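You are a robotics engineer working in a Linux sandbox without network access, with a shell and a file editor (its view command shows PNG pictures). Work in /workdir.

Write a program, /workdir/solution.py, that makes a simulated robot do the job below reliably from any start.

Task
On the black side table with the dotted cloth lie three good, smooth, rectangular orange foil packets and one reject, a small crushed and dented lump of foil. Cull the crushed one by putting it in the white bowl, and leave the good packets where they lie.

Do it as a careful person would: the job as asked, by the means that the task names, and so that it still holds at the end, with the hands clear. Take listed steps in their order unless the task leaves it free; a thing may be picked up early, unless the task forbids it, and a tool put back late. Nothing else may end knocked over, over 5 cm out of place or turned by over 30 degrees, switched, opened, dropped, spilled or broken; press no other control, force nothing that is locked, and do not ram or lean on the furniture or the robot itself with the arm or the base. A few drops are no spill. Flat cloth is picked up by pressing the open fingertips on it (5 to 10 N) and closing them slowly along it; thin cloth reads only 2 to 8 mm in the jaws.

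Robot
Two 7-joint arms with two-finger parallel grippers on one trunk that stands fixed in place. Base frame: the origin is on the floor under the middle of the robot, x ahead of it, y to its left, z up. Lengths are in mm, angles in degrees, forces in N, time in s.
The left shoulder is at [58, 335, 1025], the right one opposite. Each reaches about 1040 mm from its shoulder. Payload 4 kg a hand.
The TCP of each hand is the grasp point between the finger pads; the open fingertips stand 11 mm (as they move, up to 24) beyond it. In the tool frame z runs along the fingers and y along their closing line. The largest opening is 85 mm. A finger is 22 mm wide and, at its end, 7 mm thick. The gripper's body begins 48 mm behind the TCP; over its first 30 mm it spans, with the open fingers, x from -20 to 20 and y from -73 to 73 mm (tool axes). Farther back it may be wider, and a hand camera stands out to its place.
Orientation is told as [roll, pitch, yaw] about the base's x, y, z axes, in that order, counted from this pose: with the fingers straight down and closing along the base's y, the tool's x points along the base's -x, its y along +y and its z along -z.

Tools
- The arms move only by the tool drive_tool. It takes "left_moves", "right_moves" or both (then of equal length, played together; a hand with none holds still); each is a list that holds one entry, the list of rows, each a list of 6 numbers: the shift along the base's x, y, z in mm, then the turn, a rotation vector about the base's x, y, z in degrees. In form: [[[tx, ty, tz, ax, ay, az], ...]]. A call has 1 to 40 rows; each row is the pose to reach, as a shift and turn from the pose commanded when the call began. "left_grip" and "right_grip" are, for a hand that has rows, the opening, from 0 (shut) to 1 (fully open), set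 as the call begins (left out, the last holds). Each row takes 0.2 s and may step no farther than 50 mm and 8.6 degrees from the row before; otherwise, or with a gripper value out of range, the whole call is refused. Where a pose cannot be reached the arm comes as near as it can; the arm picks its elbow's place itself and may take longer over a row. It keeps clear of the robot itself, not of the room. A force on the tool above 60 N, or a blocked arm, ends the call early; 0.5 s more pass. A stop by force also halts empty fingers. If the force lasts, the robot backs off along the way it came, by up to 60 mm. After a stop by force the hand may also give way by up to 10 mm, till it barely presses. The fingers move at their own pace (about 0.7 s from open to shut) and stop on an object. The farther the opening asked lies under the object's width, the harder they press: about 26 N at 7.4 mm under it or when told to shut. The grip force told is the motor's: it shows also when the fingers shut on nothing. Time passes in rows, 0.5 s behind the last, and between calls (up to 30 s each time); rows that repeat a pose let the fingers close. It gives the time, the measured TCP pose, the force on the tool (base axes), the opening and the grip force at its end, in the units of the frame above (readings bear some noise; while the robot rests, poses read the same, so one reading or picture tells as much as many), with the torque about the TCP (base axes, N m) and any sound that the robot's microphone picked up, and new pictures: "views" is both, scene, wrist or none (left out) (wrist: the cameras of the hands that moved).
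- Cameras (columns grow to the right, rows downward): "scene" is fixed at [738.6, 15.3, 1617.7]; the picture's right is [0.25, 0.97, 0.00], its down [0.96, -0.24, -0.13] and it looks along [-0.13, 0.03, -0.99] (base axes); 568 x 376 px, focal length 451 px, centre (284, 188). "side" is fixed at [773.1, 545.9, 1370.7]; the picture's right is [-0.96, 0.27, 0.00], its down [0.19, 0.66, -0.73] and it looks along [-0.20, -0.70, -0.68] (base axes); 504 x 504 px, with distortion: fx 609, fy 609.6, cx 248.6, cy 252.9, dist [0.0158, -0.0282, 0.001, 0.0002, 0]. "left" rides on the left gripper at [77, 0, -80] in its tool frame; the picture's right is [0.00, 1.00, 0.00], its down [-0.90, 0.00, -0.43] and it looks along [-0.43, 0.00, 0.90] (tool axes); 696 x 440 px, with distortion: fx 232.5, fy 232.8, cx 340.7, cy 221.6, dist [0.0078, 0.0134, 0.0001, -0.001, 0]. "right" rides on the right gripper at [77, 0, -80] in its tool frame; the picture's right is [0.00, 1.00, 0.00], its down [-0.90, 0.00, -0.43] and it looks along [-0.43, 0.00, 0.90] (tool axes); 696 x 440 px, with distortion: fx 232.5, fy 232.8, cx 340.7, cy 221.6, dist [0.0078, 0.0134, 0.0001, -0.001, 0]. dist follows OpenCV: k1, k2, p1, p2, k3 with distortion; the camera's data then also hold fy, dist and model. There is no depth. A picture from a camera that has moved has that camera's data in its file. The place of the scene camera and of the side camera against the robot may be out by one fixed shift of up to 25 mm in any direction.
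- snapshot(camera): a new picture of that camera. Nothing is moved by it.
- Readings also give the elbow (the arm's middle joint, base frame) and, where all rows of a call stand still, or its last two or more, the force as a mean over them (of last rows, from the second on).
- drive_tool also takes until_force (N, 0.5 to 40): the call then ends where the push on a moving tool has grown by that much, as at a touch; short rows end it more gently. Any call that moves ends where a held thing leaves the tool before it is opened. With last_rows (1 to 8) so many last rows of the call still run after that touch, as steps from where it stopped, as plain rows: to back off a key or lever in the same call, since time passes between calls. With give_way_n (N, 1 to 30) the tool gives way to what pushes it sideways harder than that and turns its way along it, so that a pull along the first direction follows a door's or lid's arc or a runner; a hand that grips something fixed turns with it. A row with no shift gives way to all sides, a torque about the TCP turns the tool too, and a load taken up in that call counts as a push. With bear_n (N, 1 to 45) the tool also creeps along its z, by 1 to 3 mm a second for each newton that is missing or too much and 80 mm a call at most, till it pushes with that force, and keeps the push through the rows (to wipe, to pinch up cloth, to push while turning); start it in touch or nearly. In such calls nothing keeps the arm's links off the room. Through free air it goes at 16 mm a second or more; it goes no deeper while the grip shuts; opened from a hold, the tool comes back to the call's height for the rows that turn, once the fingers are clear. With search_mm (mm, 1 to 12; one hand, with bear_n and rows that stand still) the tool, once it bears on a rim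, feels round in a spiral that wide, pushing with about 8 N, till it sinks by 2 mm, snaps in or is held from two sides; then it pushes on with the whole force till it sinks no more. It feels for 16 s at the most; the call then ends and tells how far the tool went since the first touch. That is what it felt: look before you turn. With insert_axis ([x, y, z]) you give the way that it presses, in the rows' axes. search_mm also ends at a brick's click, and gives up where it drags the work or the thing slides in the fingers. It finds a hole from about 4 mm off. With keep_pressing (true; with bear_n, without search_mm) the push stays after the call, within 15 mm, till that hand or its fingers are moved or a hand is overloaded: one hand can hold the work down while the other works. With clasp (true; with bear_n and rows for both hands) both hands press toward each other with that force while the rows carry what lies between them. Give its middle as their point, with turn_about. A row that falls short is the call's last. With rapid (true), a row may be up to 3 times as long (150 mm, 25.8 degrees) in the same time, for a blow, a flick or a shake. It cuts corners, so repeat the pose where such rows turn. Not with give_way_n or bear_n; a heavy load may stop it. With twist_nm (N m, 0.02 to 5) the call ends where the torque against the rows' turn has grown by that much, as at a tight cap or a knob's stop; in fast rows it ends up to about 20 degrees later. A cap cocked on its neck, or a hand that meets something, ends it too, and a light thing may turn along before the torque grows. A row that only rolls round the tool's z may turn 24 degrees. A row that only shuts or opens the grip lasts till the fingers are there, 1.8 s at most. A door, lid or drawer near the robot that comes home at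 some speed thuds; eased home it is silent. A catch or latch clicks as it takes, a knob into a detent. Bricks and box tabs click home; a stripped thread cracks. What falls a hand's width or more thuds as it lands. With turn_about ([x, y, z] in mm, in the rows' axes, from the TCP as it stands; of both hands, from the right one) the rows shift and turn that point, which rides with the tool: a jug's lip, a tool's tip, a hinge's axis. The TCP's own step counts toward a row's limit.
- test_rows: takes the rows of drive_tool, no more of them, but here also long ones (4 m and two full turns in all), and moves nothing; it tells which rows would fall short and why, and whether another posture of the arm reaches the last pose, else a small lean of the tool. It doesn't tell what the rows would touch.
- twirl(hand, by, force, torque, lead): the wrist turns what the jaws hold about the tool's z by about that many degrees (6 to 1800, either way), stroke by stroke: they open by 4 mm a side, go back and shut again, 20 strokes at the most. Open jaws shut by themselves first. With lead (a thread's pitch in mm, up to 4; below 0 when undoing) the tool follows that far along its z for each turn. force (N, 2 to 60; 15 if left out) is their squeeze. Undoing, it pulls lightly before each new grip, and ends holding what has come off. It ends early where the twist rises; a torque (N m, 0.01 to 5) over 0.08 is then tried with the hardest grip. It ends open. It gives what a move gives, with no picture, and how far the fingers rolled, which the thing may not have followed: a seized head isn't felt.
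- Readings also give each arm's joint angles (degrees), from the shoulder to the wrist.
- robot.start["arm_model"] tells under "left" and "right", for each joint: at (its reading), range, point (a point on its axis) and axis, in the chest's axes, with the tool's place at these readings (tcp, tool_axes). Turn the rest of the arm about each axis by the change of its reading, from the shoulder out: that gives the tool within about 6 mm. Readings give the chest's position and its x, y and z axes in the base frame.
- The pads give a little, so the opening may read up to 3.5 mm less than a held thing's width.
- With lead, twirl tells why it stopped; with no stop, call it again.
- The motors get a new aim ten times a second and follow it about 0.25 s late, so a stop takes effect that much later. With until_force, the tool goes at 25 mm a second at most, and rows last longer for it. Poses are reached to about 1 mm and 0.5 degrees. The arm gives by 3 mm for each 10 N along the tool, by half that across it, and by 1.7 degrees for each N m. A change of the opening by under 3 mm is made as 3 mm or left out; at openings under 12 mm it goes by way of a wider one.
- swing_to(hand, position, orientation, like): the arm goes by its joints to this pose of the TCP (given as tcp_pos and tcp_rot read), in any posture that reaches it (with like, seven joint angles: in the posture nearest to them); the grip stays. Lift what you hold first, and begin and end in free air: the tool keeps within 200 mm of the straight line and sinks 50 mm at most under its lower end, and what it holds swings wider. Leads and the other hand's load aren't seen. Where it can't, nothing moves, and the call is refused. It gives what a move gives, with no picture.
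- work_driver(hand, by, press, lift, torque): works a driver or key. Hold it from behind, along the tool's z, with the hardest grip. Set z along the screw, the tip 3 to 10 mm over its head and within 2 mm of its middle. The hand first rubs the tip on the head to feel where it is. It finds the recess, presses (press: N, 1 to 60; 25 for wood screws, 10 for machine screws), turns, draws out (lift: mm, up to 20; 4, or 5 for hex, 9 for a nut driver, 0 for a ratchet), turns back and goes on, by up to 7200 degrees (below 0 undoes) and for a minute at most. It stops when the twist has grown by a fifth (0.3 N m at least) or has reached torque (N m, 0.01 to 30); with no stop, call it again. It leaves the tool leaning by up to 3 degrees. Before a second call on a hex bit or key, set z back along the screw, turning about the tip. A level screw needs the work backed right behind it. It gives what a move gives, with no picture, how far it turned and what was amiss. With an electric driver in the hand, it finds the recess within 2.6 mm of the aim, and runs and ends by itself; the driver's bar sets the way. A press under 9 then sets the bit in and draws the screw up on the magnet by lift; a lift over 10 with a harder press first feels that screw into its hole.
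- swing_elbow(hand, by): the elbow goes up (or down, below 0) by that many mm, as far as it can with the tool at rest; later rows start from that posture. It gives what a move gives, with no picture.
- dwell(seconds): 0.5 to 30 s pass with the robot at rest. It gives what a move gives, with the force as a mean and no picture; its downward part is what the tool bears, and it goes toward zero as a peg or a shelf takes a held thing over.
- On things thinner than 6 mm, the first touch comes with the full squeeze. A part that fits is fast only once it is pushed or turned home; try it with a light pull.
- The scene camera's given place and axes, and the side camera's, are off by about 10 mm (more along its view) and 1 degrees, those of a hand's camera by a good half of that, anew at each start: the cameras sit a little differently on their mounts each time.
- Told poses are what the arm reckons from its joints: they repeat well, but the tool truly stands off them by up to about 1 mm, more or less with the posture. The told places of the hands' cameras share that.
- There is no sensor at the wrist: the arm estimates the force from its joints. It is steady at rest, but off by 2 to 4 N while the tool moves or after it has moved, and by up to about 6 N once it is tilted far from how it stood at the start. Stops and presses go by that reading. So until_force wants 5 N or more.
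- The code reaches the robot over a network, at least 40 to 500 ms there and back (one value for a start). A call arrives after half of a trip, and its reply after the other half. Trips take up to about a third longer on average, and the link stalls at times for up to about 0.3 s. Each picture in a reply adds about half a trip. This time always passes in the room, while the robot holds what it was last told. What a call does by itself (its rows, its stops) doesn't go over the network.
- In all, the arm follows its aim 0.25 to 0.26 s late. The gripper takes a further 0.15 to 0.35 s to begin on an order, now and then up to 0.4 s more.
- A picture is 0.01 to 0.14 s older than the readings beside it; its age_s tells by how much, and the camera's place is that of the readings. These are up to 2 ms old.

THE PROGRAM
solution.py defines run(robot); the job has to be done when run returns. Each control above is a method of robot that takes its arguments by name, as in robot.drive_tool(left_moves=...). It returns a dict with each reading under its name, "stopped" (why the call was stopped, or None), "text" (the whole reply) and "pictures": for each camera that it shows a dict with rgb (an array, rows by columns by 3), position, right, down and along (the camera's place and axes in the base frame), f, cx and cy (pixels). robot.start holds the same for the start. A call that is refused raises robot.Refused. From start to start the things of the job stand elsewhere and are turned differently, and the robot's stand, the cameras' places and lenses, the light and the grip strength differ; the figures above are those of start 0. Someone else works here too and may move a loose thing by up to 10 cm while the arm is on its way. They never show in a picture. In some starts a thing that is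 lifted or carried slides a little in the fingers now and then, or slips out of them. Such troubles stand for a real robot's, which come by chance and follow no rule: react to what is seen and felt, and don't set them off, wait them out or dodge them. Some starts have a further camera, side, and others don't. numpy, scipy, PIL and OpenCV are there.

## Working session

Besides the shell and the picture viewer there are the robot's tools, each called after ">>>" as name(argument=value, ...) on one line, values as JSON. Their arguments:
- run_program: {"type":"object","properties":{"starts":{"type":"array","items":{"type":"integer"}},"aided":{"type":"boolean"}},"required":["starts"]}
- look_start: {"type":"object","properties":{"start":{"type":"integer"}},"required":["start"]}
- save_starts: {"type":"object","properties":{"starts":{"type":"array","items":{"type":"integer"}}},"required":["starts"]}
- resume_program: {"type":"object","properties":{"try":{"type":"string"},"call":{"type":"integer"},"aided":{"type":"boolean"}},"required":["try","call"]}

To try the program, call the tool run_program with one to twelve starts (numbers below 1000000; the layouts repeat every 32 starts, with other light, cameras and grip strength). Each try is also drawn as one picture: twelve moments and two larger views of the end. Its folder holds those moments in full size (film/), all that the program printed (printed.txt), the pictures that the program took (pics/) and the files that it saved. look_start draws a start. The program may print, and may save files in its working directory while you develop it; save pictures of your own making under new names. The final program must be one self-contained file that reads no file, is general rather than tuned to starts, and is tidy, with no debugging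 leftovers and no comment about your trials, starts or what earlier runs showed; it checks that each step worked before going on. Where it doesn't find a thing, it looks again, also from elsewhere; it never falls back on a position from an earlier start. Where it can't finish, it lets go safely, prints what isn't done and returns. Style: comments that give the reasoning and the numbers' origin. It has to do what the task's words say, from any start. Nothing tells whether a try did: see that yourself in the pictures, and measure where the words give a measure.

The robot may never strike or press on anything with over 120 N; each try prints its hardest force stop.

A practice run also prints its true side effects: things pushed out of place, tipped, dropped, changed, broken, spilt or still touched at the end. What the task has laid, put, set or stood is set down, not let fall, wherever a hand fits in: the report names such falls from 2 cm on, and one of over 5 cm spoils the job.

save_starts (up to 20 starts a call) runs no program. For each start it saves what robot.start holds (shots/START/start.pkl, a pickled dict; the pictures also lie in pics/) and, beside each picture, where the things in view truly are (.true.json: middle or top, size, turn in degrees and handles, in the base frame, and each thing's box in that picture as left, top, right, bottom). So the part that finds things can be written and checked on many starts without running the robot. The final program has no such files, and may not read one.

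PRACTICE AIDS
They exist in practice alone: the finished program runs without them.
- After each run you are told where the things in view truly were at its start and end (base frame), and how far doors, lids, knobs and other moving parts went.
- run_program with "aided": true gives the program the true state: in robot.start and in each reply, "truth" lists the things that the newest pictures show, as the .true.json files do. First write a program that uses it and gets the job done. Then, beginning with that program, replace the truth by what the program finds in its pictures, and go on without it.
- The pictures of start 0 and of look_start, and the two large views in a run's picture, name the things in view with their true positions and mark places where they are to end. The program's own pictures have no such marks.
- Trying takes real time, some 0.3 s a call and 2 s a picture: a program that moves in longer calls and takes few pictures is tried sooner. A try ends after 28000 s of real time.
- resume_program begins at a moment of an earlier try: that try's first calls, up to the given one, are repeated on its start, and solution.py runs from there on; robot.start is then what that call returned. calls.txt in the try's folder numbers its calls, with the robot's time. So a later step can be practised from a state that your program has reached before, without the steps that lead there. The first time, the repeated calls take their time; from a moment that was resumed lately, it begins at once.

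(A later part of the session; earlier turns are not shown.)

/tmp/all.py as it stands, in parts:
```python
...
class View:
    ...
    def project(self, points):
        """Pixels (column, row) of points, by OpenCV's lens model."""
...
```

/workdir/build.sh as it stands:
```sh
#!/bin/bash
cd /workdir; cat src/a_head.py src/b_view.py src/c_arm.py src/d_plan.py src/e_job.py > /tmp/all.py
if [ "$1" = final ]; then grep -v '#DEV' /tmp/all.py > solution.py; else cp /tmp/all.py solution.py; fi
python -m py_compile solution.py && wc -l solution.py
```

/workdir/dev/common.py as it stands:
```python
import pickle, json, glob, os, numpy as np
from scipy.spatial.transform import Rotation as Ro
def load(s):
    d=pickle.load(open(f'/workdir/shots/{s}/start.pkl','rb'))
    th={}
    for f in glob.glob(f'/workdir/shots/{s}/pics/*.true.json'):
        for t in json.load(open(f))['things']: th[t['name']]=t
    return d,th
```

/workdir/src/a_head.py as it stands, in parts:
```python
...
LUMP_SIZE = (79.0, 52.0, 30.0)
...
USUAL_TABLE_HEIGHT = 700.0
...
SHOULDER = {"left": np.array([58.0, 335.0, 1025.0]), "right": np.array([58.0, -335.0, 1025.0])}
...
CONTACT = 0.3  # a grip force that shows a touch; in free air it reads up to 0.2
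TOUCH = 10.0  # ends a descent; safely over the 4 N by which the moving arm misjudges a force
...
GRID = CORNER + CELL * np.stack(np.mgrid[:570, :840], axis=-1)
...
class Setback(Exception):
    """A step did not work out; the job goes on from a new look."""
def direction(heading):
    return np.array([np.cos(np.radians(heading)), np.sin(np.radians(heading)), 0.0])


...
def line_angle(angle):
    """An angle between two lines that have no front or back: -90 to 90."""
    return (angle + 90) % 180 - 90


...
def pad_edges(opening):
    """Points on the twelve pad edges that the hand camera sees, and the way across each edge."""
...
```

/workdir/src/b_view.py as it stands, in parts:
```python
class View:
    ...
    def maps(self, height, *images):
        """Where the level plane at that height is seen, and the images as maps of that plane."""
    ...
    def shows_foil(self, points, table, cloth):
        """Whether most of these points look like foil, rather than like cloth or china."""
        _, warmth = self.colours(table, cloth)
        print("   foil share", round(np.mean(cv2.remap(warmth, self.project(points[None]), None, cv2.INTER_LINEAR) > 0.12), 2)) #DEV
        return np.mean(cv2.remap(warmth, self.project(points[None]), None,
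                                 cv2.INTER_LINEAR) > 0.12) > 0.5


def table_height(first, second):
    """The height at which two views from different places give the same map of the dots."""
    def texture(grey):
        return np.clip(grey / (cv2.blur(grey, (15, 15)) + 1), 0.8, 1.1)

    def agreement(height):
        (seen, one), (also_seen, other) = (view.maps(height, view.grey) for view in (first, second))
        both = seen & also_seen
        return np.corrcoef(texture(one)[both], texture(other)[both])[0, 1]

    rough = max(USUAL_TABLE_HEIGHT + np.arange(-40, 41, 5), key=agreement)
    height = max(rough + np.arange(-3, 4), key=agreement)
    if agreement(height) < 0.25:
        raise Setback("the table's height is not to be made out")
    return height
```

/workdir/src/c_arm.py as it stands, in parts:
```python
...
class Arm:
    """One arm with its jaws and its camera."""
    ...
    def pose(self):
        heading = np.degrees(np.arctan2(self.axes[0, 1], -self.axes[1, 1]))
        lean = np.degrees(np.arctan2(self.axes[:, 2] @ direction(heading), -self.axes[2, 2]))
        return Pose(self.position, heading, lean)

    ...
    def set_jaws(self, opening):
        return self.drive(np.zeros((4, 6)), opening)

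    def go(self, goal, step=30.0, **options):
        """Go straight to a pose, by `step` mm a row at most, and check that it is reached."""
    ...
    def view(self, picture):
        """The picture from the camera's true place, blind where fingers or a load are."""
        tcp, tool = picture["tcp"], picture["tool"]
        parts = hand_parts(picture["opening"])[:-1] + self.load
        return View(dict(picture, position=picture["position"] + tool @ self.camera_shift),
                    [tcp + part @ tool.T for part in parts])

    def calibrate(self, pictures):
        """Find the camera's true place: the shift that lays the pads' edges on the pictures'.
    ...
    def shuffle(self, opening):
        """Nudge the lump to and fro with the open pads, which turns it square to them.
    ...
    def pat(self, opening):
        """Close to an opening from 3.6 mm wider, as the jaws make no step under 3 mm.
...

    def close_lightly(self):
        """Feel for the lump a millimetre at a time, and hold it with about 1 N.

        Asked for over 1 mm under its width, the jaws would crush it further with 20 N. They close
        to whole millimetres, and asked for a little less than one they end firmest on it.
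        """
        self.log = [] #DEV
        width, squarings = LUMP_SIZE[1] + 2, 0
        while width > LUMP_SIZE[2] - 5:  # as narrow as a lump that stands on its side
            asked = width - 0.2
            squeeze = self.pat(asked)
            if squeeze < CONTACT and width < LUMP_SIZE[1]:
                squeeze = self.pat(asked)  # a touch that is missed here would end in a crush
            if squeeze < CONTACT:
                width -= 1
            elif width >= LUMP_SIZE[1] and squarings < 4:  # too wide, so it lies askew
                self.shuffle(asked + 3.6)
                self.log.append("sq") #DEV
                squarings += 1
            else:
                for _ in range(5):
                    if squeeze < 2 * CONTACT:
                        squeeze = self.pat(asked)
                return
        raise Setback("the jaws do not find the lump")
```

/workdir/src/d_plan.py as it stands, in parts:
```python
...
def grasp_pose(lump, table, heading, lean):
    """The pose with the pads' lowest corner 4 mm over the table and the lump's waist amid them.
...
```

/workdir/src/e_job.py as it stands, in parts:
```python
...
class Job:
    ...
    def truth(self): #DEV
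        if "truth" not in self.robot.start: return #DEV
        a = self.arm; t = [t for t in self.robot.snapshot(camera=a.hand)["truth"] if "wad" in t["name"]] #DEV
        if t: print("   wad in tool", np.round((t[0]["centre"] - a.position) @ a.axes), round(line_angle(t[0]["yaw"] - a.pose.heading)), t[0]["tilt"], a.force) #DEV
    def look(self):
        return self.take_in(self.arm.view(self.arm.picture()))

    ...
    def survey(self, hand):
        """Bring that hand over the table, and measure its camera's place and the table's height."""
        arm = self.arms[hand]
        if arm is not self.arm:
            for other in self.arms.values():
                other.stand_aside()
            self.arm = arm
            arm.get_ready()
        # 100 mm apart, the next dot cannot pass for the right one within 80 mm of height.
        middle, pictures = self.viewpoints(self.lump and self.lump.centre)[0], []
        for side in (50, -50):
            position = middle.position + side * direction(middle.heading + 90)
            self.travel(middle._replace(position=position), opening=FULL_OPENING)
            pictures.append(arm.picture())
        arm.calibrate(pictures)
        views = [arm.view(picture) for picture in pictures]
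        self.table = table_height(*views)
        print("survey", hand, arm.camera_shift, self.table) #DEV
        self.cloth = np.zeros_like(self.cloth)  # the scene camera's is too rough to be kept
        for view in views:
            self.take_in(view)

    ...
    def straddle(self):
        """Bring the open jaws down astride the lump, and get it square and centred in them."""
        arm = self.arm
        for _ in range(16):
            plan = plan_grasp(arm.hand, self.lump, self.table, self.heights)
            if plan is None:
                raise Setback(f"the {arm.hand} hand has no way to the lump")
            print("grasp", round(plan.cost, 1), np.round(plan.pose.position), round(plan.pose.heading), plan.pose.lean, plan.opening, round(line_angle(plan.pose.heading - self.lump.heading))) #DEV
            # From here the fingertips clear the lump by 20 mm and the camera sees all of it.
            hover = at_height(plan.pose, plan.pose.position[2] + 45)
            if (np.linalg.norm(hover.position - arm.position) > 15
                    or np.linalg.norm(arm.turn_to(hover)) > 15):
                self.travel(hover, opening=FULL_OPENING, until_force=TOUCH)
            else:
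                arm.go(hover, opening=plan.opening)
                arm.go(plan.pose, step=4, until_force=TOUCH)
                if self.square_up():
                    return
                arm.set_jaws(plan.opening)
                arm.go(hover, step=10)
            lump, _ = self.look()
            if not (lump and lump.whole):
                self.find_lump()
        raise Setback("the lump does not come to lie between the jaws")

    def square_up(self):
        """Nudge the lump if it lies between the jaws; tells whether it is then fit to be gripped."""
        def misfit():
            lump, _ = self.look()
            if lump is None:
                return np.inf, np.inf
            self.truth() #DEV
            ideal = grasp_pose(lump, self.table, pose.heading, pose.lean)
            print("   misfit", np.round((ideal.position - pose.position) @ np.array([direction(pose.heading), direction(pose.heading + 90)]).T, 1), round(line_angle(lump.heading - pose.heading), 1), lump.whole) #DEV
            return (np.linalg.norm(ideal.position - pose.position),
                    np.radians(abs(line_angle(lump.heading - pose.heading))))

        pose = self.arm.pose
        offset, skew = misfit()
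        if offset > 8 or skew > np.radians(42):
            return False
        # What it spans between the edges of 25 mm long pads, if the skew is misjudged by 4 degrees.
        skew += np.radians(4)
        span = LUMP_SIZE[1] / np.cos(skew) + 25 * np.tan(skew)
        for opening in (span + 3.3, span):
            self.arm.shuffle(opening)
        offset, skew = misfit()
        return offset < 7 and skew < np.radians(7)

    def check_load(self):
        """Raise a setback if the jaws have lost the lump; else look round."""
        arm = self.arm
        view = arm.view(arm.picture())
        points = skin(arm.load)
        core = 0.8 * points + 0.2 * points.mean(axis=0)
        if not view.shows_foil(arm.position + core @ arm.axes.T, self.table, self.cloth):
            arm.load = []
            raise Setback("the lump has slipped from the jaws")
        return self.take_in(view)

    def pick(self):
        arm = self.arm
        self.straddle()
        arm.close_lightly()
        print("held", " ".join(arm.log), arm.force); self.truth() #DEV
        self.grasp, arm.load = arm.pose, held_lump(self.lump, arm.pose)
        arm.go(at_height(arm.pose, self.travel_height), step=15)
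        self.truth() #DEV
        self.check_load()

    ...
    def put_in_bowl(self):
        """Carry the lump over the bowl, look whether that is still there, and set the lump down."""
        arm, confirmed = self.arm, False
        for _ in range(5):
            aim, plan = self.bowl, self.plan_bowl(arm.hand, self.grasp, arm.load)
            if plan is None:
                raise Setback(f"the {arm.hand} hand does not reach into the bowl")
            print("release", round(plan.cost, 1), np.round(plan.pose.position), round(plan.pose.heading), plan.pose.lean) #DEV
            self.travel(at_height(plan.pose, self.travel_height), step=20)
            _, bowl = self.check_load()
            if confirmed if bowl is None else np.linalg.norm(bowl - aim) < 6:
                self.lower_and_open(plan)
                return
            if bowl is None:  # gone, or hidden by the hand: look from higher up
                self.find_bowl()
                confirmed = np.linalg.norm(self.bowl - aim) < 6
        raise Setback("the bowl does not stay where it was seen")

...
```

>>> run_program(starts=[1,18,5,8], aided=true)

```text
start 1: the program ran to its end; ended at 584 s after 303 calls; force stops 0; side effects: none; picture: runs/036_start1/film.png
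truly, at the start (base frame, mm): crumpled foil wad middle [887.0, -38.0, 717.0], turned 95.0 degrees; rag bowl middle [746.0, -220.0, 736.0], turned 49.0 degrees
truly, at the end (base frame, mm): crumpled foil wad middle [745.0, -219.0, 725.0], turned 12.0 degrees; rag bowl middle [746.0, -220.0, 736.0], turned 49.0 degrees; gold foil packet middle [1000.0, -60.0, 713.0], turned -90.0 degrees
 28.1 True
grasp 9.6 [881. -38. 727.] 59 45 85 -30
   wad in tool [-6. -1.  9.] 33 0 [2.5, -0.2, 0.3]
   misfit [-0.3  0.5] 29.7 True
   wad in tool [-6. -1.  9.] 33 0 [-0.7, 1.1, -0.6]
   misfit [-0.   0.6] 29.8 True
grasp 9.6 [881. -38. 727.] 59 45 85 -30
   wad in tool [-6. -1. 10.] 33 0 [1.9, 1.1, 0.6]
   misfit [-0.2 -0. ] 29.9 True
   wad in tool [-6. -0. 10.] 33 0 [1.1, 1.0, -1.1]
   misfit [-0.2 -0.2] 30.3 True
grasp 9.6 [881. -38. 727.] 59 45 85 -30
   wad in tool [-6. -1. 10.] 33 0 [2.3, 1.0, 0.1]
   misfit [0.2 0.1] 29.9 True
   wad in tool [-5. -0. 10.] 33 0 [0.3, 1.7, 0.3]
   misfit [ 0.2 -0. ] 29.6 True
Setback: the lump does not come to lie between the jaws
survey right [-3.1  -1.7   9.35] 702.0
grasp 11.8 [881. -37. 729.] 56 40 85 -35
grasp 9.6 [881. -37. 728.] 59 45 85 -30
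   wad in tool [-6. -1. 10.] 33 0 [1.1, 0.1, 1.3]
   misfit [ 0.3 -0. ] 30.7 True
   wad in tool [-7. -0.  9.] 33 0 [1.2, 0.6, -0.8]
   misfit [0.3 0.4] 30.3 True
grasp 10.6 [881. -37. 727.] 64 55 85 -25
   wad in tool [-7.  0.  7.] 28 0 [2.7, 1.8, 0.3]
   misfit [-0.5 -0.3] 24.2 True
   wad in tool [-7.  0.  6.] 24 0 [1.9, 2.2, -1.0]
   misfit [-0.9 -0.5] 21.3 True
grasp 8.8 [880. -37. 729.] 56 40 85 -30
grasp 8.8 [881. -37. 729.] 56 40 85 -30
   wad in tool [-5.  0. 10.] 32 0 [2.2, 1.9, -0.2]
   misfit [ 0.3 -0.3] 29.9 True
   wad in tool [-6. -0. 10.] 32 0 [1.5, 1.0, 0.0]
   misfit [ 0.1 -0.1] 28.8 True
grasp 8.4 [881. -37. 728.] 60 45 85 -25
   wad in tool [-7. -1.  9.] 28 0 [2.3, 0.8, 0.9]
   misfit [-0.2 -0.2] 25.1 True
   wad in tool [-7. -1.  9.] 27 0 [1.8, 0.6, -0.4]
   misfit [-0.2  1.1] 24.1 True
grasp 8.3 [879. -37. 728.] 60 45 85 -25
   wad in tool [-7. -0.  9.] 27 0 [2.8, 0.1, -0.6]
   misfit [ 0.1 -0.2] 24.4 True
   wad in tool [-6. -1. 10.] 26 0 [0.4, 0.9, 0.1]
   misfit [0.2 0.2] 23.6 True
grasp 8.2 [880. -36. 728.] 63 50 80 -20
   wad in tool [-7. -1.  9.] 23 0 [2.7, 2.4, 0.9]
   misfit [-0.2  0.3] 20.0 True
   wad in tool [-6. -0.  9.] 18 0 [3.8, 1.4, 0.2]
   misfit [-0.1  0.5] 14.3 True
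grasp 6.9 [879. -36. 728.] 63 50 80 -15
   wad in tool [-6. -0.  8.] 18 0 [2.3, 0.8, -0.8]
   misfit [-0.  -0.5] 14.4 True
   wad in tool [-7. -2.  7.] 7 0 [1.9, 1.0, -0.8]
   misfit [-0.1  1.3] 2.9 True
held 54.0/0.1 53.2/0.1 52.4/0.3 51.6/0.7 [1.3, 1.2, -1.0]
   wad in tool [-7.  0.  8.] 2 0 [1.3, 1.2, -1.0]
   wad in tool [-7.  1.  9.] 2 0 [1.9, 0.9, -1.2]
   foil share 0.93
release 40.6 [ 753. -218.  750.] 10 25
   foil share 1.0
The crushed lump lies in the bowl.

start 18: the program ran to its end; ended at 132 s after 65 calls; force stops 0; side effects: none; picture: runs/036_start18/film.png
truly, at the start (base frame, mm): crumpled foil wad middle [838.0, 185.0, 717.0], turned 105.0 degrees; rag bowl middle [842.0, -175.0, 736.0], turned 155.0 degrees
truly, at the end (base frame, mm): crumpled foil wad middle [850.0, -182.0, 730.0], turned 145.0 degrees; rag bowl middle [842.0, -175.0, 736.0], turned 155.0 degrees; gold foil packet middle [1004.0, 50.0, 713.0], turned -90.0 degrees
survey left [-5.5   1.45 -1.2 ] 700.0
grasp 2.5 [839. 191. 727.] -72 35 75 5
grasp 2.5 [837. 190. 727.] -72 35 70 5
   wad in tool [-2.  1. 11.] -2 0 [0.1, 0.4, -0.2]
   misfit [-0.3  0.1] -5.0 True
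   wad in tool [-3. -1. 10.] -1 0 [0.9, 0.1, 0.6]
   misfit [-3.1  2.2] -3.6 True
held 53.3/0.1 53.3/0.1 52.5/0.0 51.4/0.5 51.1/1.2 [1.0, 0.0, 0.8]
   wad in tool [-2. -0. 10.] -1 0 [1.0, 0.0, 0.8]
   wad in tool [-4.  0. 10.] -1 0 [0.3, 0.6, 1.4]
   foil share 0.93
release 48.4 [ 848. -183.  756.] -33 45
   foil share 0.85
release 48.9 [ 850. -180.  757.] -33 45
   foil share 0.92
The crushed lump lies in the bowl.

start 5: the program ran to its end; ended at 118 s after 64 calls; force stops 0; side effects: none; picture: runs/036_start5/film.png
truly, at the start (base frame, mm): crumpled foil wad middle [825.0, 179.0, 717.0], turned 126.0 degrees; rag bowl middle [944.0, -50.0, 736.0], turned -15.0 degrees
truly, at the end (base frame, mm): crumpled foil wad middle [944.0, -52.0, 725.0], turned 153.0 degrees; rag bowl middle [944.0, -50.0, 736.0], turned -15.0 degrees; gold foil packet middle [1105.0, 50.0, 713.0], turned -90.0 degrees; gold foil packet middle [905.0, 280.0, 713.0], turned 0.0 degrees; gold foil packet middle [1105.0, 250.0, 713.0], turned -70.0 degrees
survey left [  3.6    1.7  -12.95] 702.0
grasp 0.4 [826. 184. 729.] -55 25 70 0
grasp 0.4 [825. 182. 729.] -56 25 75 0
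   wad in tool [-3.  1. 12.] 2 0 [-0.1, 1.2, 0.2]
   misfit [-0.3  0.9] -0.5 True
   wad in tool [-7. -1. 11.] -2 0 [-0.6, 0.2, 1.2]
   misfit [-4.3  3.2] -4.4 False
held 54.5/0.0 53.1/0.1 52.4/0.1 51.5/0.1 51.3/0.9 [-0.8, 0.3, 1.4]
   wad in tool [-7.  0. 11.] -2 0 [-0.8, 0.3, 1.4]
   wad in tool [-7.  0. 12.] -2 1 [0.1, 0.4, 0.6]
   foil share 0.87
release 59.1 [941. -45. 768.] -23 50
   foil share 0.85
release 61.1 [937. -46. 770.] -23 50
   foil share 0.87
The crushed lump lies in the bowl.

start 8: the program ran to its end; ended at 121 s after 69 calls; force stops 0; side effects: none; picture: runs/036_start8/film.png
truly, at the start (base frame, mm): crumpled foil wad middle [919.0, 185.0, 717.0], turned -32.0 degrees; rag bowl middle [898.0, -4.0, 736.0], turned -14.0 degrees
truly, at the end (base frame, mm): crumpled foil wad middle [911.0, -9.0, 732.0], turned -23.0 degrees; rag bowl middle [898.0, -4.0, 736.0], turned -14.0 degrees; gold foil packet middle [927.0, 280.0, 713.0], turned 0.0 degrees; gold foil packet middle [1127.0, 50.0, 713.0], turned -90.0 degrees; gold foil packet middle [1127.0, 250.0, 713.0], turned -70.0 degrees
survey left [-3.85 -1.9  12.25] 702.0
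grasp 2.3 [916. 187. 729.] -34 35 65 0
grasp 2.3 [916. 187. 729.] -35 35 65 0
   wad in tool [-4. -0. 12.] 3 0 [0.6, -0.5, -0.9]
   misfit [-0.4  0. ] -0.5 True
   wad in tool [-2. -0. 13.] 0 0 [0.6, 0.3, -0.8]
   misfit [1.2 0.7] -4.3 False
held 54.3/0.1 53.2/0.1 52.4/0.0 51.7/0.4 51.7/0.1 51.1/1.4 [0.6, 0.6, -0.5]
   wad in tool [-2.  1. 13.] 0 0 [0.6, 0.6, -0.5]
   wad in tool [-2.  0. 13.] 0 0 [-0.2, 0.1, -1.0]
   foil share 0.84
release 44.2 [911. -10. 754.] -22 40
   foil share 0.85
release 44.2 [910.  -8. 754.] -22 40
   foil share 0.82
The crushed lump lies in the bowl.
```

```bash
cd /workdir && python - <<'E'
e=open('src/e_job.py').read()
i=e.index('    def square_up'); j=e.index('    def check_load')
e=e[:i]+'''    def misfit(self):
        """Look by how many mm and degrees the lump lies off its place between the jaws."""
        pose, (lump, _) = self.arm.pose, self.look()
        if lump is None:
            return np.inf, np.inf
        self.lump = lump
        self.truth() #DEV
        ideal = grasp_pose(lump, self.table, pose.heading, pose.lean)
        print("m", np.round((ideal.position - pose.position) @ np.array([direction(pose.heading), direction(pose.heading + 90)]).T).astype(int), round(line_angle(lump.heading - pose.heading)), end=" ") #DEV
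        return (np.linalg.norm(ideal.position - pose.position),
                abs(line_angle(lump.heading - pose.heading)))

    def square_up(self):
        """Nudge the lump, if it lies between the jaws; tells whether it can then be gripped."""
        offset, skew = self.misfit()
        if offset > 8 or skew > 42:
            return False
        # Between pads 20 mm long it spans a third of a mm more for each degree of skew.
        loose = LUMP_SIZE[1] + skew / 3 + 3.5
        for opening in (loose + 3.3, loose):
            self.arm.shuffle(opening)
        offset, skew = self.misfit()
        return offset < 7 and skew < 7

'''+e[j:]
e=e.replace('''print("grasp", round(plan.cost, 1), np.round(plan.pose.position), round(plan.pose.heading), plan.pose.lean, plan.opening, round(line_angle(plan.pose.heading - self.lump.heading))) #DEV''','''print(f"g(l{plan.pose.lean} o{plan.opening} s{round(line_angle(plan.pose.heading - self.lump.heading))})", end=" ") #DEV''')
e=e.replace('''print("release", round(plan.cost, 1), np.round(plan.pose.position), round(plan.pose.heading), plan.pose.lean) #DEV''','''print(f"rel(c{plan.cost:.0f} l{plan.pose.lean})", end=" ") #DEV''')
e=e.replace('''print("survey", hand, arm.camera_shift, self.table) #DEV''','''print(hand, self.table, end=" ") #DEV''')
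e=e.replace('''print("held", " ".join(arm.log), arm.force); self.truth()''','''print(" ".join(arm.log[2:]), end=" "); self.truth()''')
open('src/e_job.py','w').write(e)
b=open('src/b_view.py').read()
b=b.replace('''print("   foil share", round(''','''print("f", round(''').replace("> 0.12), 2)) #DEV","> 0.12), 2), end=' ') #DEV")
open('src/b_view.py','w').write(b)
c=open('src/c_arm.py').read()
i=c.index('        self.log = [] #DEV')
c=c[:i]+'''        self.log = [] #DEV
        width, squarings = LUMP_SIZE[1] + 2, 0
        while width > LUMP_SIZE[2] - 5:  # as narrow as a lump that stands on its side
            asked = width - 0.2
            if width < LUMP_SIZE[1]:
                # A pat may end short. Missing the touch would mean a crush, so there are several.
                touched = False
                for count in range(7):
                    squeeze = self.pat(asked)
                    touched |= squeeze >= CONTACT
                    if squeeze >= 2 * CONTACT or (count >= 2 and not touched):
                        break
                if touched:
                    return
            elif self.pat(asked) >= CONTACT:  # wider than the lump is, so it lies askew
                if squarings == 5:
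                    return
                self.shuffle(asked + 3.6)
                self.log.append("sq") #DEV
                squarings += 1
                continue
            width -= 1
        raise Setback("the jaws do not find the lump")


'''
open('src/c_arm.py','w').write(c)
E
./build.sh
```

```text
863 solution.py
```

>>> run_program(starts=[1,2,3,4,6,7,9,10,11,12,13,14])

```text
start 1: the program ran to its end; ended at 119 s after 67 calls; force stops 0; side effects: none; picture: runs/037_start1/film.png
truly, at the start (base frame, mm): crumpled foil wad middle [887.0, -38.0, 717.0], turned 95.0 degrees; rag bowl middle [746.0, -220.0, 736.0], turned 49.0 degrees
truly, at the end (base frame, mm): crumpled foil wad middle [745.0, -218.0, 725.0], turned -9.0 degrees; rag bowl middle [746.0, -220.0, 736.0], turned 49.0 degrees; gold foil packet middle [1000.0, -60.0, 713.0], turned -90.0 degrees
right 701.0 g(l50 o85 s-35) g(l55 o85 s-30) m [0 0] 28 m [-5 -1] 6 52.4/0.2 51.1/0.1 51.1/0.0 51.1/0.0 50.8/0.7 f 0.88 rel(c41 l30) f 0.94 The crushed lump lies in the bowl.

start 2: the program ran to its end; ended at 113 s after 57 calls; force stops 0; side effects: none; picture: runs/037_start2/film.png
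truly, at the start (base frame, mm): crumpled foil wad middle [849.0, 114.0, 717.0], turned 122.0 degrees; rag bowl middle [842.0, -66.0, 736.0], turned 106.0 degrees
truly, at the end (base frame, mm): crumpled foil wad middle [842.0, -69.0, 725.0], turned 159.0 degrees; rag bowl middle [842.0, -66.0, 736.0], turned 106.0 degrees; gold foil packet middle [1094.0, 50.0, 713.0], turned -90.0 degrees; gold foil packet middle [894.0, 280.0, 713.0], turned 0.0 degrees
left 703.0 g(l30 o75 s0) g(l30 o70 s0) m [-1  0] -1 m [-4  3] -4 52.3/0.1 51.5/0.5 51.1/1.1 f 0.87 rel(c39 l35) f 0.83 The crushed lump lies in the bowl.

start 3: the program ran to its end; ended at 118 s after 60 calls; force stops 0; side effects: none; picture: runs/037_start3/film.png
truly, at the start (base frame, mm): crumpled foil wad middle [860.0, 113.0, 717.0], turned -16.0 degrees; rag bowl middle [940.0, -48.0, 736.0], turned 113.0 degrees
truly, at the end (base frame, mm): crumpled foil wad middle [947.0, -50.0, 729.0], turned -26.0 degrees; rag bowl middle [940.0, -48.0, 736.0], turned 113.0 degrees; gold foil packet middle [1019.0, 230.0, 713.0], turned 0.0 degrees
left 702.0 g(l25 o75 s0) g(l25 o75 s0) m [0 0] 2 m [3 1] 0 52.4/0.1 51.6/0.2 51.2/1.0 f 0.88 rel(c61 l50) f 0.87 rel(c61 l50) f 0.86 The crushed lump lies in the bowl.

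start 4: the program ran to its end; ended at 128 s after 77 calls; force stops 0; side effects: none; picture: runs/037_start4/film.png
truly, at the start (base frame, mm): crumpled foil wad middle [854.0, 103.0, 717.0], turned 0.0 degrees; rag bowl middle [865.0, -147.0, 736.0], turned 179.0 degrees
truly, at the end (base frame, mm): crumpled foil wad middle [863.0, -144.0, 725.0], turned 10.0 degrees; rag bowl middle [865.0, -147.0, 736.0], turned 179.0 degrees; gold foil packet middle [1084.0, 50.0, 713.0], turned -90.0 degrees
right 704.0 g(l45 o70 s0) g(l50 o75 s0) m [0 0] 0 m [1 2] -3 52.4/0.1 51.3/0.3 51.7/0.3 51.7/0.0 51.7/0.1 51.7/0.1 51.3/1.0 f 0.92 rel(c41 l25) f 0.91 The crushed lump lies in the bowl.

start 6: the program ran to its end; ended at 108 s after 52 calls; force stops 0; side effects: none; picture: runs/037_start6/film.png
truly, at the start (base frame, mm): crumpled foil wad middle [689.0, 296.0, 717.0], turned 174.0 degrees; rag bowl middle [866.0, -31.0, 736.0], turned -119.0 degrees; gold foil packet middle [750.0, 390.0, 713.0], turned 0.0 degrees
truly, at the end (base frame, mm): crumpled foil wad middle [878.0, -36.0, 731.0], turned 154.0 degrees; rag bowl middle [866.0, -31.0, 736.0], turned -119.0 degrees; gold foil packet middle [950.0, 160.0, 713.0], turned -90.0 degrees
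left 706.0 g(l25 o65 s0) g(l20 o65 s0) m [1 1] -1 m [-2  3] -4 52.6/0.1 51.5/0.7 f 0.91 rel(c39 l35) f 0.86 The crushed lump lies in the bowl.

start 7: the program ran to its end; ended at 112 s after 62 calls; force stops 0; side effects: none; picture: runs/037_start7/film.png
truly, at the start (base frame, mm): crumpled foil wad middle [777.0, 262.0, 717.0], turned -157.0 degrees; rag bowl middle [777.0, -56.0, 736.0], turned 141.0 degrees
truly, at the end (base frame, mm): crumpled foil wad middle [777.0, -57.0, 725.0], turned 150.0 degrees; rag bowl middle [777.0, -56.0, 736.0], turned 141.0 degrees; gold foil packet middle [950.0, 139.0, 713.0], turned -90.0 degrees
left 699.0 g(l25 o75 s0) g(l25 o75 s0) m [0 0] 0 m [-3  3] -5 52.4/0.1 51.7/0.4 51.7/0.3 51.3/1.4 f 0.89 rel(c33 l25) f 0.84 The crushed lump lies in the bowl.

start 9: the program ran to its end; ended at 107 s after 53 calls; force stops 0; side effects: none; picture: runs/037_start9/film.png
truly, at the start (base frame, mm): crumpled foil wad middle [766.0, 158.0, 717.0], turned -113.0 degrees; rag bowl middle [934.0, -156.0, 736.0], turned 75.0 degrees
truly, at the end (base frame, mm): crumpled foil wad middle [939.0, -155.0, 728.0], turned -169.0 degrees; rag bowl middle [934.0, -156.0, 736.0], turned 75.0 degrees; gold foil packet middle [961.0, 50.0, 713.0], turned -90.0 degrees
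right 700.0 g(l35 o75 s0) g(l35 o70 s0) m [0 0] -1 m [-4  3] -3 52.0/0.1 51.7/0.6 f 0.9 rel(c39 l35) f 0.88 rel(c39 l35) f 0.88 The crushed lump lies in the bowl.

start 10: the program ran to its end; ended at 135 s after 67 calls; force stops 0; side effects: none; picture: runs/037_start10/film.png
truly, at the start (base frame, mm): crumpled foil wad middle [714.0, 209.0, 717.0], turned 83.0 degrees; rag bowl middle [881.0, -36.0, 736.0], turned -103.0 degrees
truly, at the end (base frame, mm): crumpled foil wad middle [880.0, -35.0, 725.0], turned 17.0 degrees; rag bowl middle [881.0, -36.0, 736.0], turned -103.0 degrees; gold foil packet middle [1000.0, 157.0, 713.0], turned -90.0 degrees
right 701.0 g(l40 o70 s0) g(l40 o75 s0) m [0 0] -1 m [2 1] -3 52.4/0.1 51.7/0.3 51.7/0.4 51.7/0.5 51.2/1.3 f 0.93 rel(c38 l30) f 0.89 The crushed lump lies in the bowl.

start 11: the program ran to its end; ended at 118 s after 62 calls; force stops 0; side effects: none; picture: runs/037_start11/film.png
truly, at the start (base frame, mm): crumpled foil wad middle [796.0, 261.0, 717.0], turned 75.0 degrees; rag bowl middle [815.0, -25.0, 736.0], turned 109.0 degrees
truly, at the end (base frame, mm): crumpled foil wad middle [815.0, -24.0, 725.0], turned -26.0 degrees; rag bowl middle [815.0, -25.0, 736.0], turned 109.0 degrees; gold foil packet middle [950.0, 166.0, 713.0], turned -90.0 degrees
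left 702.0 g(l25 o75 s-5) g(l25 o75 s-5) m [ 0 -1] 3 m [1 1] -1 52.5/0.1 51.6/0.5 51.6/0.2 51.3/1.2 f 0.84 rel(c34 l25) f 0.89 The crushed lump lies in the bowl.

start 12: the program ran to its end; ended at 105 s after 54 calls; force stops 0; side effects: none; picture: runs/037_start12/film.png
truly, at the start (base frame, mm): crumpled foil wad middle [695.0, 274.0, 717.0], turned -102.0 degrees; rag bowl middle [831.0, -54.0, 736.0], turned -26.0 degrees; gold foil packet middle [750.0, 405.0, 714.0], turned 0.0 degrees
truly, at the end (base frame, mm): crumpled foil wad middle [832.0, -55.0, 725.0], turned 180.0 degrees; rag bowl middle [831.0, -54.0, 736.0], turned -26.0 degrees; gold foil packet middle [950.0, 185.0, 713.0], turned -90.0 degrees; gold foil packet middle [750.0, 405.0, 714.0], turned 0.0 degrees
right 707.0 g(l40 o70 s0) g(l40 o70 s0) m [ 0 -1] 0 m [-1  6] -3 52.0/0.0 51.5/0.7 f 0.78 rel(c36 l25) f 0.77 rel(c36 l25) f 0.77 The crushed lump lies in the bowl.

start 13: the program ran to its end; ended at 107 s after 56 calls; force stops 0; side effects: none; picture: runs/037_start13/film.png
truly, at the start (base frame, mm): crumpled foil wad middle [827.0, 211.0, 717.0], turned -40.0 degrees; rag bowl middle [828.0, -122.0, 736.0], turned 7.0 degrees
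truly, at the end (base frame, mm): crumpled foil wad middle [828.0, -121.0, 725.0], turned -38.0 degrees; rag bowl middle [828.0, -122.0, 736.0], turned 7.0 degrees; gold foil packet middle [1052.0, 100.0, 713.0], turned -90.0 degrees
left 702.0 g(l25 o75 s0) g(l25 o70 s0) m [1 0] 0 m [3 1] -4 52.4/0.1 51.6/0.4 51.2/1.0 f 0.87 rel(c44 l35) f 0.84 The crushed lump lies in the bowl.

start 14: the program ran to its end; ended at 98 s after 52 calls; force stops 0; side effects: none; picture: runs/037_start14/film.png
truly, at the start (base frame, mm): crumpled foil wad middle [798.0, 50.0, 717.0], turned -175.0 degrees; rag bowl middle [701.0, -172.0, 736.0], turned 159.0 degrees
truly, at the end (base frame, mm): crumpled foil wad middle [700.0, -173.0, 725.0], turned 140.0 degrees; rag bowl middle [701.0, -172.0, 736.0], turned 159.0 degrees; gold foil packet middle [950.0, -42.0, 713.0], turned -90.0 degrees; gold foil packet middle [750.0, 188.0, 713.0], turned 0.0 degrees
left 702.0 g(l25 o70 s0) g(l25 o70 s0) m [0 0] -1 m [-4  3] -2 52.5/0.1 51.6/0.6 f 0.89 rel(c32 l20) f 0.91 The crushed lump lies in the bowl.
```

```bash
cd /workdir && python - <<'E'
b=open('src/b_view.py').read()
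i=b.index('def table_height')
b=b[:i]+'''def table_height(first, second):
    """The height at which two views from different places give the same map of the dots."""
    def texture(grey):
        return np.clip(grey / (cv2.blur(grey, (15, 15)) + 1), 0.8, 1.1)

    def agreement(height, region=True):
        (seen, one), (also_seen, other) = (view.maps(height, view.grey) for view in (first, second))
        both = seen & also_seen & region
        return np.corrcoef(texture(one)[both], texture(other)[both])[0, 1]

    rough = max(USUAL_TABLE_HEIGHT + np.arange(-40, 41, 5), key=agreement)
    if agreement(rough) < 0.25:
        raise Setback("the table's height is not to be made out")
    # The camera's tilt error makes the table seem to slope; straight below it that hardly tells.
    below = (first.camera["position"] + second.camera["position"])[:2] / 2
    near = np.linalg.norm(GRID - below, axis=2) < 110
    return max(rough + np.arange(-7, 8), key=lambda height: agreement(height, near))


'''
open('src/b_view.py','w').write(b)
c=open('src/c_arm.py').read()
i=c.index('    def close_lightly')
c=c[:i]+'''    def take_hold(self, opening, patience):
        """Pat at one opening till the pads hold firmly; give up after so many pats without touch.

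        A pat on foil ends with anything from 0 to 1.5 N, so a good one is waited for.
        """
        touched = False
        for count in range(20):
            squeeze = self.pat(opening)
            if squeeze >= max(0.85 - 0.04 * count, CONTACT):
                return True
            touched |= squeeze >= CONTACT
            if not touched and count + 1 == patience:
                break
        return False

    def close_lightly(self):
        """Feel for the lump a millimetre at a time, and hold it with about 1 N.

        Asked for over 1 mm under its width, the jaws would crush it further with 20 N. They close
        to whole millimetres, and asked for 0.2 less than one they end firmest on it.
        """
        self.log = [] #DEV
        _, width, height = LUMP_SIZE
        for opening in width + np.array([2, 1, 0]) - 0.2:
            for _ in range(5):
                if self.pat(opening) < CONTACT:
                    break
                self.shuffle(opening + 3.6)  # it is wider than it should be, so it lies askew
                self.log.append("sq") #DEV
            else:
                if self.take_hold(opening, patience=3):
                    return
        # It is expected just under its width; it is narrower if dented or standing on its side.
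        for step, opening in enumerate(np.arange(width - 1, height - 5, -1) - 0.2):
            if self.take_hold(opening, patience=3 if step else 8):
                return
        raise Setback("the jaws do not find the lump")


'''
open('src/c_arm.py','w').write(c)
e=open('src/e_job.py').read()
e=e.replace('''        arm.go(plan.pose, step=4, until_force=TOUCH)
        arm.set_jaws(plan.opening)
        arm.load = []
''','''        arm.go(plan.pose, step=4, until_force=TOUCH)
        print("sq", round(np.mean([self.robot.dwell(seconds=.5)[arm.hand + "_finger_force"] for _ in range(4)]), 1), end=" ") #DEV
        arm.set_jaws(plan.opening)
        arm.load = []
''')
open('src/e_job.py','w').write(e)
E
./build.sh; cd dev; python q5.py | cut -c1-34
```

```text
874 solution.py
1 [-3.6 -1.2  9.1] z700.0 t6 | [1.
9 [-1.7 -5.3 -9.9] z701.0 t5 | [-2
18 [-5.5  1.7 -1.2] z701.0 t5 | [2
20 [-3.9 -3.9  3.1] z703.0 t6 | [0
8 [-2.9 -1.9 11.5] z702.0 t5 | [ 0
38 [-2.2 -6.5  7.7] z699.0 t5 | [2
7 [-4.1  6.  -1.9] z700.0 t5 | [-1
21 [-1.2 -4.3  9.6] z702.0 t6 | [ 
```

>>> run_program(starts=[975,976,977,979,980,981,982,983,984,985,986,987])

```text
start 975: the program ran to its end; ended at 110 s after 61 calls; force stops 0; side effects: none; picture: runs/038_start975/film.png
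truly, at the start (base frame, mm): crumpled foil wad middle [837.0, 322.0, 717.0], turned 12.0 degrees; rag bowl middle [827.0, 10.0, 736.0], turned -70.0 degrees; gold foil packet middle [800.0, 452.0, 714.0], turned 0.0 degrees
truly, at the end (base frame, mm): crumpled foil wad middle [827.0, 11.0, 725.0], turned -43.0 degrees; rag bowl middle [827.0, 10.0, 736.0], turned -70.0 degrees; gold foil packet middle [1000.0, 222.0, 713.0], turned -90.0 degrees
left 703.0 g(l25 o75 s0) g(l25 o75 s0) m [0 0] 0 m [2 1] -1 52.4/0.1 51.5/0.3 51.1/0.9 f 0.97 rel(c35 l25) f 0.97 sq 1.2 The crushed lump lies in the bowl.

start 976: the program ran to its end; ended at 146 s after 71 calls; force stops 0; side effects: none; picture: runs/038_start976/film.png
truly, at the start (base frame, mm): crumpled foil wad middle [722.0, 162.0, 717.0], turned 78.0 degrees; rag bowl middle [806.0, -75.0, 736.0], turned -130.0 degrees
truly, at the end (base frame, mm): crumpled foil wad middle [805.0, -75.0, 725.0], turned 18.0 degrees; rag bowl middle [806.0, -75.0, 736.0], turned -130.0 degrees; gold foil packet middle [1000.0, 133.0, 713.0], turned -90.0 degrees
right 703.0 g(l30 o70 s0) g(l30 o75 s0) m [0 0] 0 m [2 1] -3 52.0/0.1 51.5/0.4 51.5/0.5 51.5/0.2 51.2/1.0 f 0.9 rel(c33 l20) f 0.96 sq 0.8 The crushed lump lies in the bowl.

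start 977: the program ran to its end; ended at 137 s after 75 calls; force stops 0; side effects: none; picture: runs/038_start977/film.png
truly, at the start (base frame, mm): crumpled foil wad middle [843.0, 277.0, 717.0], turned 179.0 degrees; rag bowl middle [740.0, 24.0, 736.0], turned -139.0 degrees; gold foil packet middle [809.0, 368.0, 714.0], turned 0.0 degrees
truly, at the end (base frame, mm): crumpled foil wad middle [740.0, 22.0, 725.0], turned 151.0 degrees; rag bowl middle [740.0, 24.0, 736.0], turned -139.0 degrees; gold foil packet middle [1000.0, 144.0, 713.0], turned -90.0 degrees; gold foil packet middle [809.0, 368.0, 714.0], turned 0.0 degrees
left 703.0 g(l30 o75 s20) g(l20 o65 s5) g(l30 o75 s20) g(l25 o65 s5) g(l20 o65 s5) m [0 0] -6 m [-3  3] -2 52.5/0.1 51.5/0.3 51.2/1.1 f 0.88 rel(c31 l15) f 0.88 rel(c32 l15) f 0.91 sq 1.0 The crushed lump lies in the bowl.

start 979: the program ran to its end; ended at 253 s after 107 calls; force stops 0; side effects: none; picture: runs/038_start979/film.png
truly, at the start (base frame, mm): crumpled foil wad middle [841.0, 34.0, 717.0], turned 39.0 degrees; rag bowl middle [906.0, -148.0, 736.0], turned -14.0 degrees; gold foil packet middle [813.0, 280.0, 713.0], turned 0.0 degrees
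truly, at the end (base frame, mm): crumpled foil wad middle [841.0, 34.0, 717.0], turned 39.0 degrees; rag bowl middle [906.0, -148.0, 736.0], turned -14.0 degrees; gold foil packet middle [1013.0, 50.0, 713.0], turned -90.0 degrees; gold foil packet middle [813.0, 280.0, 713.0], turned 0.0 degrees; gold foil packet middle [1013.0, 250.0, 713.0], turned -70.0 degrees
right 688.0 g(l35 o75 s0) g(l35 o70 s0) Setback: the right hand does not get to its pose
Setback: stopped in row 3 (right hand): the held thing left the tool; the commanded pose is now the measured one
right 687.0 g(l35 o75 s0) g(l35 o75 s0) Setback: stopped in row 4 (right hand): the force on the tool changed by as much as was asked; the commanded pose now lies on the row's line, as far along as the tool got
right 686.0 g(l35 o75 s0) g(l35 o75 s0) Setback: stopped in row 4 (right hand): the force on the tool changed by as much as was asked; the commanded pose now lies on the row's line, as far along as the tool got
right 686.0 g(l35 o75 s0) g(l35 o75 s0) Setback: stopped in row 4 (right hand): the force on the tool changed by as much as was asked; the commanded pose now lies on the row's line, as far along as the tool got
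right 687.0 g(l35 o75 s0) g(l35 o75 s0) Setback: stopped in row 4 (right hand): the force on the tool changed by as much as was asked; the commanded pose now lies on the row's line, as far along as the tool got
right 687.0 g(l35 o75 s0) g(l35 o75 s0) Setback: stopped in row 4 (right hand): the force on the tool changed by as much as was asked; the commanded pose now lies on the row's line, as far along as the tool got
Setback: the left hand does not get to its pose
Not done: the crushed lump is not in the bowl.

start 980: the program ran to its end; ended at 113 s after 66 calls; force stops 0; side effects: none; picture: runs/038_start980/film.png
truly, at the start (base frame, mm): crumpled foil wad middle [745.0, -110.0, 717.0], turned -90.0 degrees; rag bowl middle [930.0, -143.0, 736.0], turned -156.0 degrees
truly, at the end (base frame, mm): crumpled foil wad middle [932.0, -145.0, 725.0], turned -166.0 degrees; rag bowl middle [930.0, -143.0, 736.0], turned -156.0 degrees; gold foil packet middle [961.0, 50.0, 713.0], turned -90.0 degrees
right 703.0 g(l25 o70 s0) g(l25 o70 s0) m [0 0] 0 m [-3  3] -1 52.4/0.1 51.7/0.7 51.7/0.3 51.1/1.2 f 0.89 rel(c38 l35) f 0.88 sq 1.5 The crushed lump lies in the bowl.

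start 981: the program ran to its end; ended at 131 s after 71 calls; force stops 0; side effects: none; picture: runs/038_start981/film.png
truly, at the start (base frame, mm): crumpled foil wad middle [736.0, 347.0, 717.0], turned 86.0 degrees; rag bowl middle [889.0, -4.0, 736.0], turned 151.0 degrees
truly, at the end (base frame, mm): crumpled foil wad middle [898.0, -7.0, 730.0], turned -23.0 degrees; rag bowl middle [889.0, -4.0, 736.0], turned 151.0 degrees; gold foil packet middle [1000.0, 209.0, 713.0], turned -90.0 degrees
left 701.0 g(l25 o75 s0) g(l25 o70 s0) m [ 1 -1] 1 m [2 1] -1 52.5/0.1 51.5/0.3 51.5/0.5 51.5/0.3 51.2/0.9 f 0.83 rel(c41 l35) f 0.86 sq 1.1 The crushed lump lies in the bowl.

start 982: the program ran to its end; ended at 115 s after 66 calls; force stops 0; side effects: none; picture: runs/038_start982/film.png
truly, at the start (base frame, mm): crumpled foil wad middle [923.0, 89.0, 717.0], turned -159.0 degrees; rag bowl middle [799.0, -118.0, 736.0], turned -18.0 degrees
truly, at the end (base frame, mm): crumpled foil wad middle [799.0, -119.0, 725.0], turned 150.0 degrees; rag bowl middle [799.0, -118.0, 736.0], turned -18.0 degrees; gold foil packet middle [1050.0, -2.0, 713.0], turned -90.0 degrees; gold foil packet middle [850.0, 228.0, 713.0], turned 0.0 degrees
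left 702.0 g(l50 o75 s0) g(l50 o75 s0) m [0 0] -1 m [-4  3] -4 52.4/0.1 51.7/0.4 51.7/0.4 51.3/1.2 f 0.79 rel(c39 l30) f 0.93 sq 1.1 The crushed lump lies in the bowl.

start 983: the program ran to its end; ended at 137 s after 60 calls; force stops 0; side effects: none; picture: runs/038_start983/film.png
truly, at the start (base frame, mm): crumpled foil wad middle [898.0, 160.0, 717.0], turned 178.0 degrees; rag bowl middle [850.0, -117.0, 736.0], turned -144.0 degrees
truly, at the end (base frame, mm): crumpled foil wad middle [862.0, -127.0, 732.0], turned 148.0 degrees; rag bowl middle [850.0, -117.0, 736.0], turned -144.0 degrees; gold foil packet middle [1130.0, 50.0, 713.0], turned -90.0 degrees; gold foil packet middle [930.0, 280.0, 713.0], turned 0.0 degrees
left 703.0 g(l25 o70 s0) g(l25 o70 s0) m [0 0] 0 m [-3  2] -2 52.4/0.0 51.6/0.6 51.2/1.4 f 0.92 rel(c44 l40) f 0.91 sq 1.4 The crushed lump lies in the bowl.

start 984: the program ran to its end; ended at 140 s after 70 calls; force stops 0; side effects: none; picture: runs/038_start984/film.png
truly, at the start (base frame, mm): crumpled foil wad middle [748.0, 267.0, 717.0], turned 16.0 degrees; rag bowl middle [890.0, -35.0, 736.0], turned -117.0 degrees
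truly, at the end (base frame, mm): crumpled foil wad middle [889.0, -34.0, 725.0], turned 34.0 degrees; rag bowl middle [890.0, -35.0, 736.0], turned -117.0 degrees; gold foil packet middle [1000.0, 213.0, 713.0], turned -90.0 degrees
right 703.0 g(l50 o75 s0) g(l45 o75 s0) m [0 0] -1 m [2 1] -2 52.4/0.0 51.7/0.5 51.7/0.4 51.7/0.3 51.1/1.0 f 0.89 rel(c42 l35) f 0.86 sq 1.4 The crushed lump lies in the bowl.

start 985: the program ran to its end; ended at 108 s after 61 calls; force stops 0; side effects: none; picture: runs/038_start985/film.png
truly, at the start (base frame, mm): crumpled foil wad middle [704.0, 168.0, 717.0], turned -76.0 degrees; rag bowl middle [697.0, -31.0, 736.0], turned -165.0 degrees
truly, at the end (base frame, mm): crumpled foil wad middle [697.0, -30.0, 725.0], turned -31.0 degrees; rag bowl middle [697.0, -31.0, 736.0], turned -165.0 degrees; gold foil packet middle [950.0, 152.0, 713.0], turned -90.0 degrees
left 701.0 g(l25 o70 s0) g(l25 o70 s0) m [0 0] 0 m [2 1] -1 52.5/0.1 51.6/0.4 51.3/0.9 f 0.93 rel(c32 l15) f 0.93 sq 1.1 The crushed lump lies in the bowl.

start 986: the program ran to its end; ended at 128 s after 69 calls; force stops 0; side effects: none; picture: runs/038_start986/film.png
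truly, at the start (base frame, mm): crumpled foil wad middle [732.0, 119.0, 717.0], turned 145.0 degrees; rag bowl middle [955.0, -109.0, 736.0], turned -55.0 degrees
truly, at the end (base frame, mm): crumpled foil wad middle [956.0, -111.0, 725.0], turned -164.0 degrees; rag bowl middle [955.0, -109.0, 736.0], turned -55.0 degrees; gold foil packet middle [1108.0, 50.0, 713.0], turned -90.0 degrees
right 703.0 g(l40 o80 s15) g(l40 o80 s15) m [0 0] -14 m [0 3] -2 52.5/0.0 51.5/0.7 51.5/0.5 51.2/1.4 f 0.86 rel(c47 l45) f 0.83 rel(c47 l45) f 0.84 sq 1.2 The crushed lump lies in the bowl.

start 987: the program ran to its end; ended at 152 s after 74 calls; force stops 0; side effects: none; picture: runs/038_start987/film.png
truly, at the start (base frame, mm): crumpled foil wad middle [757.0, 44.0, 717.0], turned 81.0 degrees; rag bowl middle [931.0, -102.0, 736.0], turned 167.0 degrees
truly, at the end (base frame, mm): crumpled foil wad middle [940.0, -97.0, 731.0], turned 12.0 degrees; rag bowl middle [931.0, -102.0, 736.0], turned 167.0 degrees; gold foil packet middle [1074.0, 50.0, 713.0], turned -90.0 degrees
right 701.0 g(l25 o75 s0) g(l25 o75 s0) m [0 0] 0 m [2 0] -1 52.4/0.0 51.6/0.3 51.6/0.3 51.6/0.2 51.1/1.3 f 0.77 rel(c46 l40) f 0.93 rel(c46 l40) f 0.91 sq 1.5 The crushed lump lies in the bowl.
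```

```bash
cd /workdir && ls runs/038_start979/pics/*.png | xargs -n1 basename | tr '\n' ' ' | cut -c1-400; cat > dev/rep.py <<'E'
from common import *
from PIL import Image
np.set_printoptions(suppress=True,linewidth=200,precision=1)
exec(''.join(l for n in('a_head','b_view','c_arm','d_plan') for l in open(f'/workdir/src/{n}.py') if 'print(' not in l))
def pic(path,opening=85.):
    p=json.load(open(path.replace('.png','.json'))); p={k:np.array(v) if isinstance(v,list) else v for k,v in p.items()}
    p['rgb']=np.array(Image.open(path).convert('RGB'))
    folder=os.path.dirname(path); hand=path.split('_')[-1][:-4]
    if hand in SHOULDER:
        C=np.array([p['right'],p['down'],p['along']]).T; L=np.array([[0,1,0],[-.9026,0,-.4305],[-.4305,0,.9026]]).T
        U,_,Vt=np.linalg.svd(C@L.T); p['tool']=U@Vt; p['tcp']=p['position']-p['tool']@[76.6,0,-80.3]; p['opening']=opening
    return p
E
cat > dev/q9.py <<'E'
from rep import *
import sys
fs=sorted(glob.glob(f'../runs/{sys.argv[1]}/pics/*_{sys.argv[2]}.png'))[1:3]
P=[pic(f) for f in fs]; arm=Arm.__new__(Arm); arm.load=[]; arm.calibrate(P); print(arm.camera_shift); V=[arm.view(p) for p in P]; print(table_height(*V))
ims=[]
for v,p in zip(V,P):
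    im=cv2.resize(p['rgb'][...,::-1],None,fx=2,fy=2,interpolation=cv2.INTER_CUBIC); im=(255*(im/255.)**.7).astype(np.uint8)
    for u in (v.project(p['tcp']+pad_edges(85)[0].reshape(-1,3)@p['tool'].T)+.5)*2-.5: cv2.circle(im,(int(u[0]),int(u[1])),1,(0,0,255),-1)
    ims.append(im)
cv2.imwrite('a.png',np.vstack(ims))
E
cd dev; python q9.py 038_start979 right
```

```text
000_left.png 000_right.png 000_scene.png 000_side.png 003_scene.png 008_right.png 011_right.png 014_right.png 016_right.png 020_right.png 031_right.png 033_right.png 037_right.png 039_right.png 043_right.png 053_right.png 055_right.png 058_right.png 060_right.png 064_right.png 072_right.png 074_right.png 077_right.png 079_right.png 083_right.png 090_right.png 093_right.png 095_right.png 098_right.
[-2.2 -4.3 -8.4]
702.0
```

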